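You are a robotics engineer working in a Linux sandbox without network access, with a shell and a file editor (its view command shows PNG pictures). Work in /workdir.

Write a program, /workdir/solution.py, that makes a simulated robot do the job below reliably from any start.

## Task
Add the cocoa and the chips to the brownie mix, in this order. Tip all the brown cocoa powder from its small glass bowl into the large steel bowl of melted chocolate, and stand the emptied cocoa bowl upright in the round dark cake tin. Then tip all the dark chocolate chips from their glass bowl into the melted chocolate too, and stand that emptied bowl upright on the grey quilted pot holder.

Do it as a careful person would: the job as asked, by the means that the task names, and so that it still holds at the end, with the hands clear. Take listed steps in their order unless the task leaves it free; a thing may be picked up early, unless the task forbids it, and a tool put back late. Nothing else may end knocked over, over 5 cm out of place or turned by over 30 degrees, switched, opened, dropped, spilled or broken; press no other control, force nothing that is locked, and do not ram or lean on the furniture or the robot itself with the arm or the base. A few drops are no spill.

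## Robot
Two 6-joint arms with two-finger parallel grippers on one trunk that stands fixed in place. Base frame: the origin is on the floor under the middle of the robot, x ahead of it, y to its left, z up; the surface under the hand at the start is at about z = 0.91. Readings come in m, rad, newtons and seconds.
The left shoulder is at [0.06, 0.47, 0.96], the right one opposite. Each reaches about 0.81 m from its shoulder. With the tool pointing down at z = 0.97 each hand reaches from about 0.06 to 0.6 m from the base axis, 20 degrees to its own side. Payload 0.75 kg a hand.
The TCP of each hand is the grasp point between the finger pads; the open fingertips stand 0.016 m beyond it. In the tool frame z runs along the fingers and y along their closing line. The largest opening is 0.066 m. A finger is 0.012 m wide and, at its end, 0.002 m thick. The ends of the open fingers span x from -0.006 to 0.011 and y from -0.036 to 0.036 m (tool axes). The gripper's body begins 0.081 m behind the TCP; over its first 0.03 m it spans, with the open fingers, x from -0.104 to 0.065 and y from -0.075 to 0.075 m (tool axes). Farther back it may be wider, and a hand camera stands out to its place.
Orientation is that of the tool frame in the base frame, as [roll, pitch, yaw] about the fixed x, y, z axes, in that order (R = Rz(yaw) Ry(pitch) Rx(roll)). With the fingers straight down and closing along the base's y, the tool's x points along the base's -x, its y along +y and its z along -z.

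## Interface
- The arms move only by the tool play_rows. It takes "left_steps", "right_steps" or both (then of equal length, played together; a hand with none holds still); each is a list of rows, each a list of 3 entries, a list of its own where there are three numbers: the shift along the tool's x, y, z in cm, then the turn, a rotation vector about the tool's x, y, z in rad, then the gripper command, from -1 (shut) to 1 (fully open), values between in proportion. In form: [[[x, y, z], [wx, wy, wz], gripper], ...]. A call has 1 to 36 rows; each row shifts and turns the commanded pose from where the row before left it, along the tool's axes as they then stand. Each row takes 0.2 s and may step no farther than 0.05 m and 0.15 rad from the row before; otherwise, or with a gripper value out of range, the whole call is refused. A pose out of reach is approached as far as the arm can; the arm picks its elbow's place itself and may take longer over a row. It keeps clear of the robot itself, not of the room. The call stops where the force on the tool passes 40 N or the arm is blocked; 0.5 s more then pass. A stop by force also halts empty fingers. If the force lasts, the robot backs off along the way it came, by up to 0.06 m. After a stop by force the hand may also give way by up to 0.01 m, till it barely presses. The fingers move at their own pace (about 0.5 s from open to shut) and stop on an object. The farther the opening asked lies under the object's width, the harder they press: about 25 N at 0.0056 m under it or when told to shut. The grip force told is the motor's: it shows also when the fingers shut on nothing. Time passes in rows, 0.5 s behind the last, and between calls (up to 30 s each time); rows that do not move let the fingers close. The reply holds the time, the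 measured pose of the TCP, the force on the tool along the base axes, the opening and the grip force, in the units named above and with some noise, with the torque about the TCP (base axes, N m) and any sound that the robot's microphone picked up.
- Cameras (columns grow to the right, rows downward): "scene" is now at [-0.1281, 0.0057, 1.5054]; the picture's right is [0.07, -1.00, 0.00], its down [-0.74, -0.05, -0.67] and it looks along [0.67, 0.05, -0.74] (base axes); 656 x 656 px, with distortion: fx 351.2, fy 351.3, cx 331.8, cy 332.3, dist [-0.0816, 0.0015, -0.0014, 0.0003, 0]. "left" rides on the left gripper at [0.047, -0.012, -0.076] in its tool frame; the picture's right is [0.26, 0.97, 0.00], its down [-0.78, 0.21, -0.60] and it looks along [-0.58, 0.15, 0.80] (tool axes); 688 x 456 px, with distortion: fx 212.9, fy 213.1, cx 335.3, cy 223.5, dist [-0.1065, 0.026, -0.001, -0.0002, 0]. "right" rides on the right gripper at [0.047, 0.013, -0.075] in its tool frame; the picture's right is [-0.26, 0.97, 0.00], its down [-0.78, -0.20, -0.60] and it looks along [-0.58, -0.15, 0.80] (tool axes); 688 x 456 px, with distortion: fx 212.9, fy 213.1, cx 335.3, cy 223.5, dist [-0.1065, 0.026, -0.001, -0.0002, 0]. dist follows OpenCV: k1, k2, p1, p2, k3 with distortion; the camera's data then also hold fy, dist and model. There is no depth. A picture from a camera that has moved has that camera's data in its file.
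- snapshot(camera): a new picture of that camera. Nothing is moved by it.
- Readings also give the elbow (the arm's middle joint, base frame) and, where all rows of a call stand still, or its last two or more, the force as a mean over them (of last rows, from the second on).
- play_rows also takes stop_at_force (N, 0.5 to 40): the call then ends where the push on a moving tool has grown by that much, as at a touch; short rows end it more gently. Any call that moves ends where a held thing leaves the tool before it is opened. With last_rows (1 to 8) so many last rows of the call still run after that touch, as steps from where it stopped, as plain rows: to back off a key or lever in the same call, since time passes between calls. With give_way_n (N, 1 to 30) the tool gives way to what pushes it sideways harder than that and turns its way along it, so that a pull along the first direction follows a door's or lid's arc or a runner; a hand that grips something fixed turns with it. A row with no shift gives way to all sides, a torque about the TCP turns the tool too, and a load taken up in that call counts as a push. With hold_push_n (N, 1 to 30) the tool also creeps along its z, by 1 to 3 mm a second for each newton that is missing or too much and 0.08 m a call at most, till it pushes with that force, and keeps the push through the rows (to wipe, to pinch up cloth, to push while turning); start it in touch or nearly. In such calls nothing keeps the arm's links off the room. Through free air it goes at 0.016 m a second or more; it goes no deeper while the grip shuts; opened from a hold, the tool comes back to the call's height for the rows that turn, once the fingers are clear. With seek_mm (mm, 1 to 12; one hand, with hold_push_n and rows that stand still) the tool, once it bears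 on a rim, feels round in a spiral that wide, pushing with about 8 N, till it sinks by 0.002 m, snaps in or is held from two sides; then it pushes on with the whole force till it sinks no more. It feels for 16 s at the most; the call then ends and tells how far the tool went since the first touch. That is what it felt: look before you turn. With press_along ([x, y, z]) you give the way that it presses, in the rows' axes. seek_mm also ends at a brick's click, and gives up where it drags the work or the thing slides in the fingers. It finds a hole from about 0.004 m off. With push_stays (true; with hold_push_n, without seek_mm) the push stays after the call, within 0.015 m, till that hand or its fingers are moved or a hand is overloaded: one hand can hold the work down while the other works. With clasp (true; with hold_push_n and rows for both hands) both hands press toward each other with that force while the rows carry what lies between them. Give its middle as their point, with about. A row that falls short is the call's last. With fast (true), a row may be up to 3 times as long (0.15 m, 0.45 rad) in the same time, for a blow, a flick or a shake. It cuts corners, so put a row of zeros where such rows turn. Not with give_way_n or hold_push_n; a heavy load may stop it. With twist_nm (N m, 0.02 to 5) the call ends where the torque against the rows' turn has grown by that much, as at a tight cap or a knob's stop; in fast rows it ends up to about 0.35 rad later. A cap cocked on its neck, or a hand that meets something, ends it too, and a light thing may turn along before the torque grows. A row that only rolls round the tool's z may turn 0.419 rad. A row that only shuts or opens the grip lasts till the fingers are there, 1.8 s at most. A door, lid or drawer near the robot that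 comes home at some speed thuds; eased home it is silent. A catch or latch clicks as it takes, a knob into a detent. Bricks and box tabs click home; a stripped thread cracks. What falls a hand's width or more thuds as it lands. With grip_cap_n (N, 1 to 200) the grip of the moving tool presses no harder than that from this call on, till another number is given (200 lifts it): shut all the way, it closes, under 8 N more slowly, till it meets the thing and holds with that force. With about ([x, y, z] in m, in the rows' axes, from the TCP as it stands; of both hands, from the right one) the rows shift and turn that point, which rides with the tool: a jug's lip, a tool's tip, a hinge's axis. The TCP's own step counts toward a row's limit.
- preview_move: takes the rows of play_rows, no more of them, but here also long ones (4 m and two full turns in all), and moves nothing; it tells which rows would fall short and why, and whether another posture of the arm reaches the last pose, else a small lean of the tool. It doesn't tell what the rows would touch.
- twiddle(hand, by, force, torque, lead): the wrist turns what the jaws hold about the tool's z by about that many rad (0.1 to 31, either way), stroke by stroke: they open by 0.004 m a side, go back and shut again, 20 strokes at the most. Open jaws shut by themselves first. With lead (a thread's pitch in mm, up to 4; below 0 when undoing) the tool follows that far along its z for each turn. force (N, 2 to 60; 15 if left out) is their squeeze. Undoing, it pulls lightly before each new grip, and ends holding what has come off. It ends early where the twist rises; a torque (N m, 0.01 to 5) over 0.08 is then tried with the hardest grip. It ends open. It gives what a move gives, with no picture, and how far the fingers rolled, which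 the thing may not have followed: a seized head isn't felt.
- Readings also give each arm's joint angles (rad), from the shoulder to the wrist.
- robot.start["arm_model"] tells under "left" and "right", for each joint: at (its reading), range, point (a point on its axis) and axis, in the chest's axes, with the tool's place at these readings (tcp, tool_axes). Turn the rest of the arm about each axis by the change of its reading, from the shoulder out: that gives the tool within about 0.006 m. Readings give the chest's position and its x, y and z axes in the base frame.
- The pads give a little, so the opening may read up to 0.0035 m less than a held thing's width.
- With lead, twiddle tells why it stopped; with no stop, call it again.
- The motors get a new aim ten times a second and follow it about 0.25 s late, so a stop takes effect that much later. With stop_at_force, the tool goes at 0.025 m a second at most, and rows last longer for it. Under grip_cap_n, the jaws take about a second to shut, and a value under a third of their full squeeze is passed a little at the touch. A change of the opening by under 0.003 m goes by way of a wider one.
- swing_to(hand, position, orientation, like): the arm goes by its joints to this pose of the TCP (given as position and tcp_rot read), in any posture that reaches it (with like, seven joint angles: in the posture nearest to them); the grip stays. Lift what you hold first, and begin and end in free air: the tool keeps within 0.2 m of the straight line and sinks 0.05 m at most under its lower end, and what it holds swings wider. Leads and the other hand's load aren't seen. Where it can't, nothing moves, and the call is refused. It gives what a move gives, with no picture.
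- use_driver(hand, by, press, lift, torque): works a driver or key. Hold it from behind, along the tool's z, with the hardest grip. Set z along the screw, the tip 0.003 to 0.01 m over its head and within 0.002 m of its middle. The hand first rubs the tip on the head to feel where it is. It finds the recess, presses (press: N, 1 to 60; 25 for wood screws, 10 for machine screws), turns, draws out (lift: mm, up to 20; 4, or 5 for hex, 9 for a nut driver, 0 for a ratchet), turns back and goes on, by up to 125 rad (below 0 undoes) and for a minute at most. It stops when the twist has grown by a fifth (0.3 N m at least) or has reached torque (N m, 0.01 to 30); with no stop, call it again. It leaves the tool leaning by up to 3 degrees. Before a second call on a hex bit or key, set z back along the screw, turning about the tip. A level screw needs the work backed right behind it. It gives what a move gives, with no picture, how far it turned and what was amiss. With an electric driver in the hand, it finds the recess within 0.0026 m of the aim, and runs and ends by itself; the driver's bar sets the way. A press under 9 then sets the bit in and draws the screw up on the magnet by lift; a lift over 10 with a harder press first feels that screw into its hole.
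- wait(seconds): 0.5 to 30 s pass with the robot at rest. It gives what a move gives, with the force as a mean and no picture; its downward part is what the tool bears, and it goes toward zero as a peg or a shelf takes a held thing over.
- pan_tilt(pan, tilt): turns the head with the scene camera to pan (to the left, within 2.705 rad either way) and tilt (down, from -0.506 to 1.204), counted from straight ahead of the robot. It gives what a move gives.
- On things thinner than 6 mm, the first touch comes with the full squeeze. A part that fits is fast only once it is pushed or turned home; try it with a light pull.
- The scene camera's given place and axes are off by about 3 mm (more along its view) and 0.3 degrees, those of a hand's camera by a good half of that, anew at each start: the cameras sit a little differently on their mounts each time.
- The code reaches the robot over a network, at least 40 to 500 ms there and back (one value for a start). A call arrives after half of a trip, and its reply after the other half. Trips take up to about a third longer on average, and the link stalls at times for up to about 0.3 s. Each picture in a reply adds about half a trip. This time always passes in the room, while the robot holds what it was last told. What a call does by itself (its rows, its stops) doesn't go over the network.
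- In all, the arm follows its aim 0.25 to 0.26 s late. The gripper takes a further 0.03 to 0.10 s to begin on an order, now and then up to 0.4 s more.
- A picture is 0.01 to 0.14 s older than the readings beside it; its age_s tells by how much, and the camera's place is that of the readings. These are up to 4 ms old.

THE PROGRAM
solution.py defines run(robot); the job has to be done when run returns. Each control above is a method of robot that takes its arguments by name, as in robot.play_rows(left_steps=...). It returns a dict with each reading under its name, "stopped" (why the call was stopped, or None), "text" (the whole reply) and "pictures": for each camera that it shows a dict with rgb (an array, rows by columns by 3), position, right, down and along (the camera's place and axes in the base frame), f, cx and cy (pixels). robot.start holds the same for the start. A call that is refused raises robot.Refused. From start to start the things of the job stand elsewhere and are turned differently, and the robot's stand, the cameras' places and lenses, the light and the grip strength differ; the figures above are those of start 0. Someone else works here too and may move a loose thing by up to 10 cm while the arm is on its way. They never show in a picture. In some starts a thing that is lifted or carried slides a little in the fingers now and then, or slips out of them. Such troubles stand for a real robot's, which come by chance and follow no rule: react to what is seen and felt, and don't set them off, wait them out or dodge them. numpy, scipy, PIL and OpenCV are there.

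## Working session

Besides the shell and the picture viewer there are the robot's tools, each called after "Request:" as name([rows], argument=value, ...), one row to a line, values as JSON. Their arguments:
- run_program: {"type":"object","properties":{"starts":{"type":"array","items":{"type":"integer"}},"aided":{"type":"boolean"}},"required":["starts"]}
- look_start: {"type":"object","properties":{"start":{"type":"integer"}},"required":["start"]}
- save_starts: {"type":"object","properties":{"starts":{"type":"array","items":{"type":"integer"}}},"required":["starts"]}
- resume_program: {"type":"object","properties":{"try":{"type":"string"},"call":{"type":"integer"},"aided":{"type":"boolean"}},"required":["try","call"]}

Start 0 reads:
t: 0.0
left_position: [0.3005, 0.4701, 1.1577]
left_tcp_rot: [3.139, -0.009, -3.14]
left_force: [-0.3, -0.3, -0.5]
left_wrist_torque: [0.02, -0.06, 0.02]
left_width: 0.0659
left_grip_force: 0.1
left_joint angles: [0.0, -0.335, 0.0, 1.587, -0.002, 1.901, 0.0]
left_elbow: [0.0193, 0.469, 1.264]
right_position: [0.3005, -0.4696, 1.1583]
right_tcp_rot: [3.14, -0.005, 3.14]
right_force: [-0.2, -0.2, 0.0]
right_wrist_torque: [-0.04, 0.01, -0.01]
right_width: 0.066
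right_grip_force: 0.0
right_joint angles: [0.0, -0.337, 0.0, 1.583, 0.002, 1.901, 0.002]
right_elbow: [0.016, -0.4694, 1.2638]
chest position: [0.0001, 0.0, 0.96]
chest axes: [[1.0, 0.0, 0.0], [0.0, 1.0, 0.0], [0.0, 0.0, 1.0]]
head pan, tilt: [0.072, 0.831]
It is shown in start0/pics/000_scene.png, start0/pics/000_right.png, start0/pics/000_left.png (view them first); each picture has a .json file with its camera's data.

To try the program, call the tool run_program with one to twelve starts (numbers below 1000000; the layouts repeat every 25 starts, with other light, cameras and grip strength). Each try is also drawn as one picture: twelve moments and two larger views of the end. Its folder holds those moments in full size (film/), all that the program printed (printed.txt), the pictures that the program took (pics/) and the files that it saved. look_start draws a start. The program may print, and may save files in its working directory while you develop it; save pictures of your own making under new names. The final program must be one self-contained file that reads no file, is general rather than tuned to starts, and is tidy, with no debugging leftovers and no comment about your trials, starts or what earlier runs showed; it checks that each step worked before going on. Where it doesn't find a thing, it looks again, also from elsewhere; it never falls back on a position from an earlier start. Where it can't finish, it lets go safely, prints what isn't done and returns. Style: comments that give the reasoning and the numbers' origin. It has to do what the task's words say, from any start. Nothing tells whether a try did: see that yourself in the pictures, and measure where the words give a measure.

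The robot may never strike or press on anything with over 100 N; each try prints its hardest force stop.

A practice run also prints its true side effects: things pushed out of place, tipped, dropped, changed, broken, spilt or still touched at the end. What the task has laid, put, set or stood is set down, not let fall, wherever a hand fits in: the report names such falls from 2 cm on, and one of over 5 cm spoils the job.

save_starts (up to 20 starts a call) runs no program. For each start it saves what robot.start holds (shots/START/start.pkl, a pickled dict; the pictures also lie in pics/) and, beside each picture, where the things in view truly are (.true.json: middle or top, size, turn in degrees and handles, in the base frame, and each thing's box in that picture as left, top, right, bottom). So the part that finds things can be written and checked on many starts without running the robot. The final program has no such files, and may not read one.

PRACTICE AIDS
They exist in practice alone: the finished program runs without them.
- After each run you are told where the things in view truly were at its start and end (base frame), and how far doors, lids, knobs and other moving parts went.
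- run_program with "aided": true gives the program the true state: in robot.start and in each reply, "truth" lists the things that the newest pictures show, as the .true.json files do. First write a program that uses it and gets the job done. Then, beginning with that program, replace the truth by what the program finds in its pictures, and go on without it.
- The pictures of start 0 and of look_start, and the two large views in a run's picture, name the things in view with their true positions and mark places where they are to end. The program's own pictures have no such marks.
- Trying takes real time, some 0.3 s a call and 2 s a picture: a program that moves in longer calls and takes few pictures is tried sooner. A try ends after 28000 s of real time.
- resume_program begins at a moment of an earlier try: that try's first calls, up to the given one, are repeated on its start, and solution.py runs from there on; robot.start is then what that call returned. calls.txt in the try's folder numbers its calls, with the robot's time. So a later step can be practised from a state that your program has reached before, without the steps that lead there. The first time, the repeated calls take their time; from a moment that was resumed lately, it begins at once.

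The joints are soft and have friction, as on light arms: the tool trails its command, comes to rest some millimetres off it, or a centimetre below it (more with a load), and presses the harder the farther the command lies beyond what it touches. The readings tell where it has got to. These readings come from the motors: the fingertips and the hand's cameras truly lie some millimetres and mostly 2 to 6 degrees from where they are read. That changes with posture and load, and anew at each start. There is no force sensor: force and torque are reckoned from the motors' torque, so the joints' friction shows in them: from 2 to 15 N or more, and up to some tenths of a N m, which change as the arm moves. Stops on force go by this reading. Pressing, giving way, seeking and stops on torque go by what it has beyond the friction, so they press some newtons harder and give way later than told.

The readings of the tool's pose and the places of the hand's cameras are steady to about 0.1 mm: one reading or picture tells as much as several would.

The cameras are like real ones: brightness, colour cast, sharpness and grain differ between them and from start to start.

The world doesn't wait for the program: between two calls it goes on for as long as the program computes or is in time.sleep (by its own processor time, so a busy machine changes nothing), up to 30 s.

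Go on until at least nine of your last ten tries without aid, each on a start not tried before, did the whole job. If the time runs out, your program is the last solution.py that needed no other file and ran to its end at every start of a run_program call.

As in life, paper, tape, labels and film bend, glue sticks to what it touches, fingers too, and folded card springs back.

```bash
cd /workdir; ls -laR . | head -50; cat start0/pics/*.json; nproc; free -g; python3 -c "import cv2, scipy, numpy; print(cv2.__version__, scipy.__version__, numpy.__version__)"; pip list 2>/dev/null
```

```text
.:
total 16
drwxr-xr-x  4 agent agent 4096 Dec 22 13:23 .
drwxr-xr-x 22 root  root  4096 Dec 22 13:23 ..
drwxr-xr-x  2 agent agent 4096 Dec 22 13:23 pics
drwxr-xr-x  3 agent agent 4096 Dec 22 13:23 start0

./pics:
total 8
drwxr-xr-x 2 agent agent 4096 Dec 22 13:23 .
drwxr-xr-x 4 agent agent 4096 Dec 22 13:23 ..

./start0:
total 12
drwxr-xr-x 3 agent agent 4096 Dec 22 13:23 .
drwxr-xr-x 4 agent agent 4096 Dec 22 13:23 ..
drwxr-xr-x 2 agent agent 4096 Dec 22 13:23 pics

./start0/pics:
total 1304
drwxr-xr-x 2 agent agent   4096 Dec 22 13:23 .
drwxr-xr-x 3 agent agent   4096 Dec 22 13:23 ..
-rw-r--r-- 1 agent agent    276 Jan  1  1970 000_left.json
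-rw-r--r-- 1 agent agent 399261 Jan  1  1970 000_left.png
-rw-r--r-- 1 agent agent    275 Jan  1  1970 000_right.json
-rw-r--r-- 1 agent agent 395517 Jan  1  1970 000_right.png
-rw-r--r-- 1 agent agent    277 Jan  1  1970 000_scene.json
-rw-r--r-- 1 agent agent 513864 Jan  1  1970 000_scene.png
{"position": [0.2537, 0.4579, 1.2332], "right": [-0.2554, 0.9668, 0.0038], "down": [0.7813, 0.2041, 0.5898], "along": [0.5695, 0.1537, -0.8075], "f": 212.9, "cx": 335.3, "cy": 223.5, "fy": 213.1, "dist": [-0.1065, 0.026, -0.001, -0.0002, 0], "model": "radial", "age_s": 0.053}{"position": [0.2537, -0.4568, 1.234], "right": [0.2595, 0.9657, -0.0], "down": [0.7785, -0.2092, 0.5918], "along": [0.5715, -0.1536, -0.8061], "f": 212.9, "cx": 335.3, "cy": 223.5, "fy": 213.1, "dist": [-0.1065, 0.026, -0.001, -0.0002, 0], "model": "radial", "age_s": 0.046}{"position": [-0.1281, 0.0057, 1.5054], "right": [0.0719, -0.9974, 0.0], "down": [-0.737, -0.0531, -0.6738], "along": [0.6721, 0.0484, -0.7389], "f": 351.2, "cx": 331.8, "cy": 332.3, "fy": 351.3, "dist": [-0.0816, 0.0015, -0.0014, 0.0003, 0], "model": "radial", "age_s": 0.038}2
               total        used        free      shared  buff/cache   available
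Mem:               3           0           3           0           0           3
Swap:              0           0           0
4.12.0 1.16.1 2.3.5
```

View /workdir/start0/pics/000_scene.png

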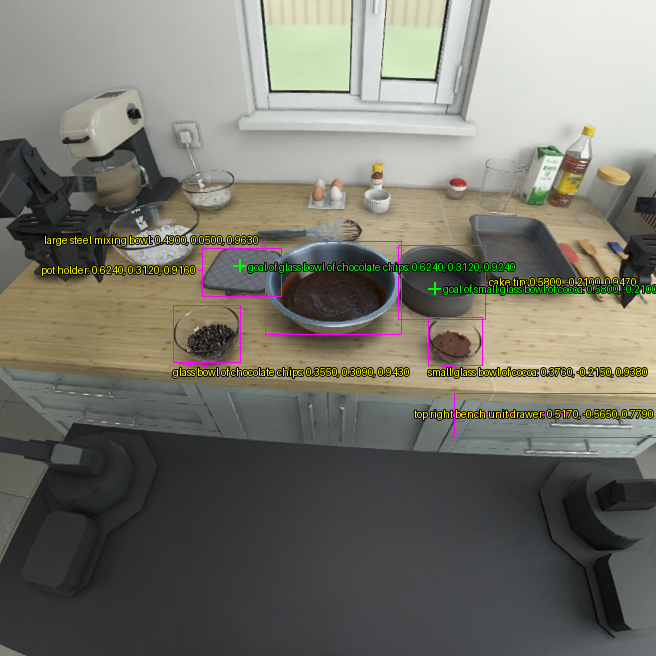

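View /workdir/start0/pics/000_right.png

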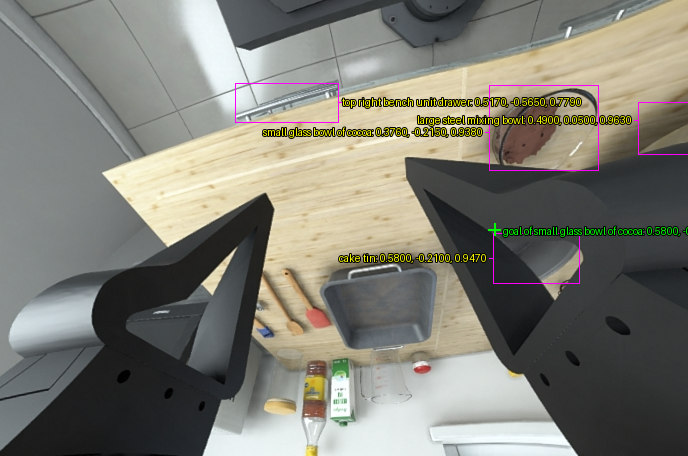

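View /workdir/start0/pics/000_left.png

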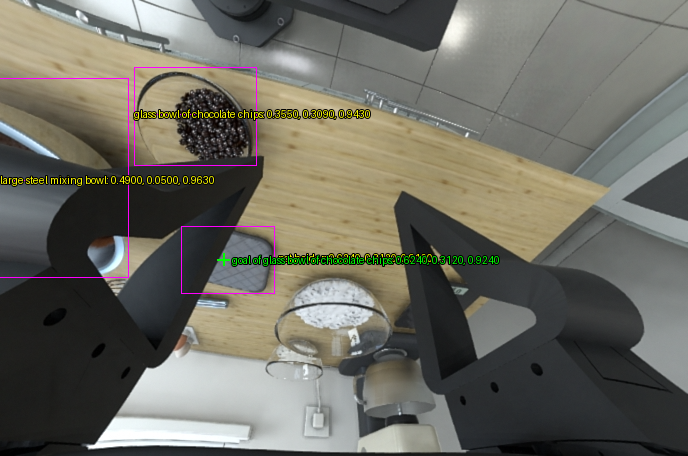

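Request:
save_starts(starts=[0,1,2,3,4,5,6,7,8,9,10,11,12,13,14,15,16,17,18,19])

```text
shots/0: start.pkl, pics/000_scene.true.json, pics/000_right.true.json, pics/000_left.true.json
shots/1: start.pkl, pics/000_scene.true.json, pics/000_right.true.json, pics/000_left.true.json
shots/2: start.pkl, pics/000_scene.true.json, pics/000_right.true.json, pics/000_left.true.json
shots/3: start.pkl, pics/000_scene.true.json, pics/000_right.true.json, pics/000_left.true.json
shots/4: start.pkl, pics/000_scene.true.json, pics/000_right.true.json, pics/000_left.true.json
shots/5: start.pkl, pics/000_scene.true.json, pics/000_right.true.json, pics/000_left.true.json
shots/6: start.pkl, pics/000_scene.true.json, pics/000_right.true.json, pics/000_left.true.json
shots/7: start.pkl, pics/000_scene.true.json, pics/000_right.true.json, pics/000_left.true.json
shots/8: start.pkl, pics/000_scene.true.json, pics/000_right.true.json, pics/000_left.true.json
shots/9: start.pkl, pics/000_scene.true.json, pics/000_right.true.json, pics/000_left.true.json
shots/10: start.pkl, pics/000_scene.true.json, pics/000_right.true.json, pics/000_left.true.json
shots/11: start.pkl, pics/000_scene.true.json, pics/000_right.true.json, pics/000_left.true.json
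shots/12: start.pkl, pics/000_scene.true.json, pics/000_right.true.json, pics/000_left.true.json
shots/13: start.pkl, pics/000_scene.true.json, pics/000_right.true.json, pics/000_left.true.json
shots/14: start.pkl, pics/000_scene.true.json, pics/000_right.true.json, pics/000_left.true.json
shots/15: start.pkl, pics/000_scene.true.json, pics/000_right.true.json, pics/000_left.true.json
shots/16: start.pkl, pics/000_scene.true.json, pics/000_right.true.json, pics/000_left.true.json
shots/17: start.pkl, pics/000_scene.true.json, pics/000_right.true.json, pics/000_left.true.json
shots/18: start.pkl, pics/000_scene.true.json, pics/000_right.true.json, pics/000_left.true.json
shots/19: start.pkl, pics/000_scene.true.json, pics/000_right.true.json, pics/000_left.true.json
```

```bash
cd /workdir; ls shots/0 shots/0/pics; cat shots/0/pics/000_scene.true.json; echo; python3 -c "
import pickle
s=pickle.load(open('shots/0/start.pkl','rb'))
for k,v in s.items():
    if k!='pictures': print(k,':',v)
for k,v in s['pictures'].items():
    print(k,{a:(b if a!='rgb' else b.shape) for a,b in v.items()})
"
```

```text
shots/0:
pics
start.pkl

shots/0/pics:
000_left.json
000_left.png
000_left.true.json
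000_right.json
000_right.png
000_right.true.json
000_scene.json
000_scene.png
000_scene.true.json
{"time_s": 0.0, "things": [{"name": "small glass bowl of cocoa", "centre": [0.376, -0.215, 0.938], "size": [0.112, 0.112, 0.056], "yaw": 133.0, "tilt": 0, "foot_top_z": [0.91, 0.966], "box": [428, 317, 482, 365]}, {"name": "large steel mixing bowl", "centre": [0.49, 0.05, 0.963], "size": [0.301, 0.301, 0.106], "yaw": -90.0, "tilt": 0, "foot_top_z": [0.91, 1.016], "box": [265, 241, 401, 334]}, {"name": "cake tin", "top": [0.58, -0.21, 0.914], "size": [0.146, 0.146], "yaw": -90.0}, {"name": "glass bowl of chocolate chips", "centre": [0.355, 0.309, 0.943], "size": [0.139, 0.139, 0.066], "yaw": -163.0, "tilt": 0, "foot_top_z": [0.91, 0.976], "box": [173, 305, 240, 362]}, {"name": "pot holder", "centre": [0.624, 0.312, 0.916], "size": [0.182, 0.201, 0.012], "yaw": 85.0, "tilt": 0, "foot_top_z": [0.91, 0.922], "box": [202, 248, 281, 296]}, {"name": "cake tin", "centre": [0.58, -0.21, 0.947], "size": [0.21, 0.207, 0.075], "yaw": -90.0, "tilt": 0, "foot_top_z": [0.91, 0.985], "box": [398, 245, 485, 319]}, {"name": "top right bench unit drawer", "centre": [0.517, -0.565, 0.779], "handles": [[0.272, -0.565, 0.797]], "moves": "slides", "axis": [-1.0, 0.0, 0.0], "now": 0.0, "shut_open": [0.0, 0.475], "box": [454, 393, 700, 437]}]}
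stopped : None
text : t: 0.0
left_position: [0.3005, 0.4701, 1.1577]
left_tcp_rot: [3.139, -0.009, -3.14]
left_force: [-0.3, -0.3, -0.5]
left_wrist_torque: [0.02, -0.06, 0.02]
left_width: 0.0659
left_grip_force: 0.1
left_joint angles: [0.0, -0.335, 0.0, 1.587, -0.002, 1.901, 0.0]
left_elbow: [0.0193, 0.469, 1.264]
right_position: [0.3005, -0.4696, 1.1583]
right_tcp_rot: [3.14, -0.005, 3.14]
right_force: [-0.2, -0.2, 0.0]
right_wrist_torque: [-0.04, 0.01, -0.01]
right_width: 0.066
right_grip_force: 0.0
right_joint angles: [0.0, -0.337, 0.0, 1.583, 0.002, 1.901, 0.002]
right_elbow: [0.016, -0.4694, 1.2638]
chest position: [0.0001, 0.0, 0.96]
chest axes: [[1.0, 0.0, 0.0], [0.0, 1.0, 0.0], [0.0, 0.0, 1.0]]
head pan, tilt: [0.072, 0.831]
t : 0.0
left_position : [0.3005, 0.4701, 1.1577]
left_tcp_rot : [3.139, -0.009, -3.14]
left_force : [-0.3, -0.3, -0.5]
left_wrist_torque : [0.02, -0.06, 0.02]
left_width : 0.0659
left_grip_force : 0.1
left_joint angles : [0.0, -0.335, 0.0, 1.587, -0.002, 1.901, 0.0]
left_elbow : [0.0193, 0.469, 1.264]
right_position : [0.3005, -0.4696, 1.1583]
right_tcp_rot : [3.14, -0.005, 3.14]
right_force : [-0.2, -0.2, 0.0]
right_wrist_torque : [-0.04, 0.01, -0.01]
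right_width : 0.066
right_grip_force : 0.0
right_joint angles : [0.0, -0.337, 0.0, 1.583, 0.002, 1.901, 0.002]
right_elbow : [0.016, -0.4694, 1.2638]
chest position : [0.0001, 0.0, 0.96]
chest axes : [[1.0, 0.0, 0.0], [0.0, 1.0, 0.0], [0.0, 0.0, 1.0]]
head pan, tilt : [0.072, 0.831]
arm_model : {'left': {'at': [0.0007, -0.33528, 0.0, 1.58581, -0.00175, 1.90066, 0.0007], 'range': [[-3.05433, 3.05433], [-1.81514, 1.22173], [0.0, 0.0], [0.03491, 3.10669], [-3.05433, 3.05433], [-1.8326, 2.19911], [-3.05433, 3.05433]], 'point': [[0.06, 0.47, -0.048], [0.06, 0.47, 0.0], [0.06, 0.47, 0.0], [0.0175, 0.47, 0.3029], [0.2073, 0.4699, 0.3659], [0.3023, 0.4699, 0.3974], [0.3013, 0.47, 0.2926]], 'axis': [[0.0, 0.0, -1.0], [0.0006, 1.0, 0.0], [0.0, 0.0, 0.0], [0.0006, 1.0, 0.0], [-0.9491, 0.0006, -0.3149], [0.0001, 1.0, 0.0016], [0.0095, -0.0016, 1.0]], 'slides': [False, False, False, False, False, False, False], 'tcp': [0.3004, 0.4702, 0.1976], 'tool_axes': [[-1.0, -0.0014, 0.0087], [-0.0014, 1.0, 0.0017], [-0.0087, 0.0016, -1.0]]}, 'right': {'at': [0.00052, -0.33615, 0.0, 1.58371, 0.00157, 1.90049, 0.00157], 'range': [[-3.05433, 3.05433], [-1.81514, 1.22173], [0.0, 0.0], [0.03491, 3.10669], [-3.05433, 3.05433], [-1.8326, 2.19911], [-3.05433, 3.05433]], 'point': [[0.06, -0.47, -0.0481], [0.06, -0.47, 0.0], [0.06, -0.47, 0.0], [0.0173, -0.47, 0.3029], [0.2069, -0.4699, 0.3664], [0.3017, -0.4699, 0.3981], [0.3011, -0.4697, 0.2934]], 'axis': [[0.0, 0.0, 1.0], [-0.0005, 1.0, 0.0], [0.0, 0.0, 0.0], [-0.0005, 1.0, 0.0], [0.9482, 0.0005, 0.3176], [-0.001, 1.0, 0.0014], [-0.0065, 0.0014, -1.0]], 'slides': [False, False, False, False, False, False, False], 'tcp': [0.3005, -0.4696, 0.1984], 'tool_axes': [[-1.0, 0.0014, 0.0057], [0.0014, 1.0, 0.0014], [-0.0057, 0.0014, -1.0]]}}
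scene {'position': array([-0.1281,  0.0057,  1.5054]), 'right': array([ 0.0719, -0.9974,  0.    ]), 'down': array([-0.737 , -0.0531, -0.6738]), 'along': array([ 0.6721,  0.0484, -0.7389]), 'f': 351.2, 'cx': 331.8, 'cy': 332.3, 'fy': 351.3, 'dist': array([-0.0816,  0.0015, -0.0014,  0.0003,  0.    ]), 'model': 'radial', 'age_s': 0.038, 'rgb': (656, 656, 3)}
right {'position': array([ 0.2537, -0.4568,  1.234 ]), 'right': array([ 0.2595,  0.9657, -0.    ]), 'down': array([ 0.7785, -0.2092,  0.5918]), 'along': array([ 0.5715, -0.1536, -0.8061]), 'f': 212.9, 'cx': 335.3, 'cy': 223.5, 'fy': 213.1, 'dist': array([-0.1065,  0.026 , -0.001 , -0.0002,  0.    ]), 'model': 'radial', 'age_s': 0.046, 'rgb': (456, 688, 3)}
left {'position': array([0.2537, 0.4579, 1.2332]), 'right': array([-0.2554,  0.9668,  0.0038]), 'down': array([0.7813, 0.2041, 0.5898]), 'along': array([ 0.5695,  0.1537, -0.8075]), 'f': 212.9, 'cx': 335.3, 'cy': 223.5, 'fy': 213.1, 'dist': array([-0.1065,  0.026 , -0.001 , -0.0002,  0.    ]), 'model': 'radial', 'age_s': 0.053, 'rgb': (456, 688, 3)}
```

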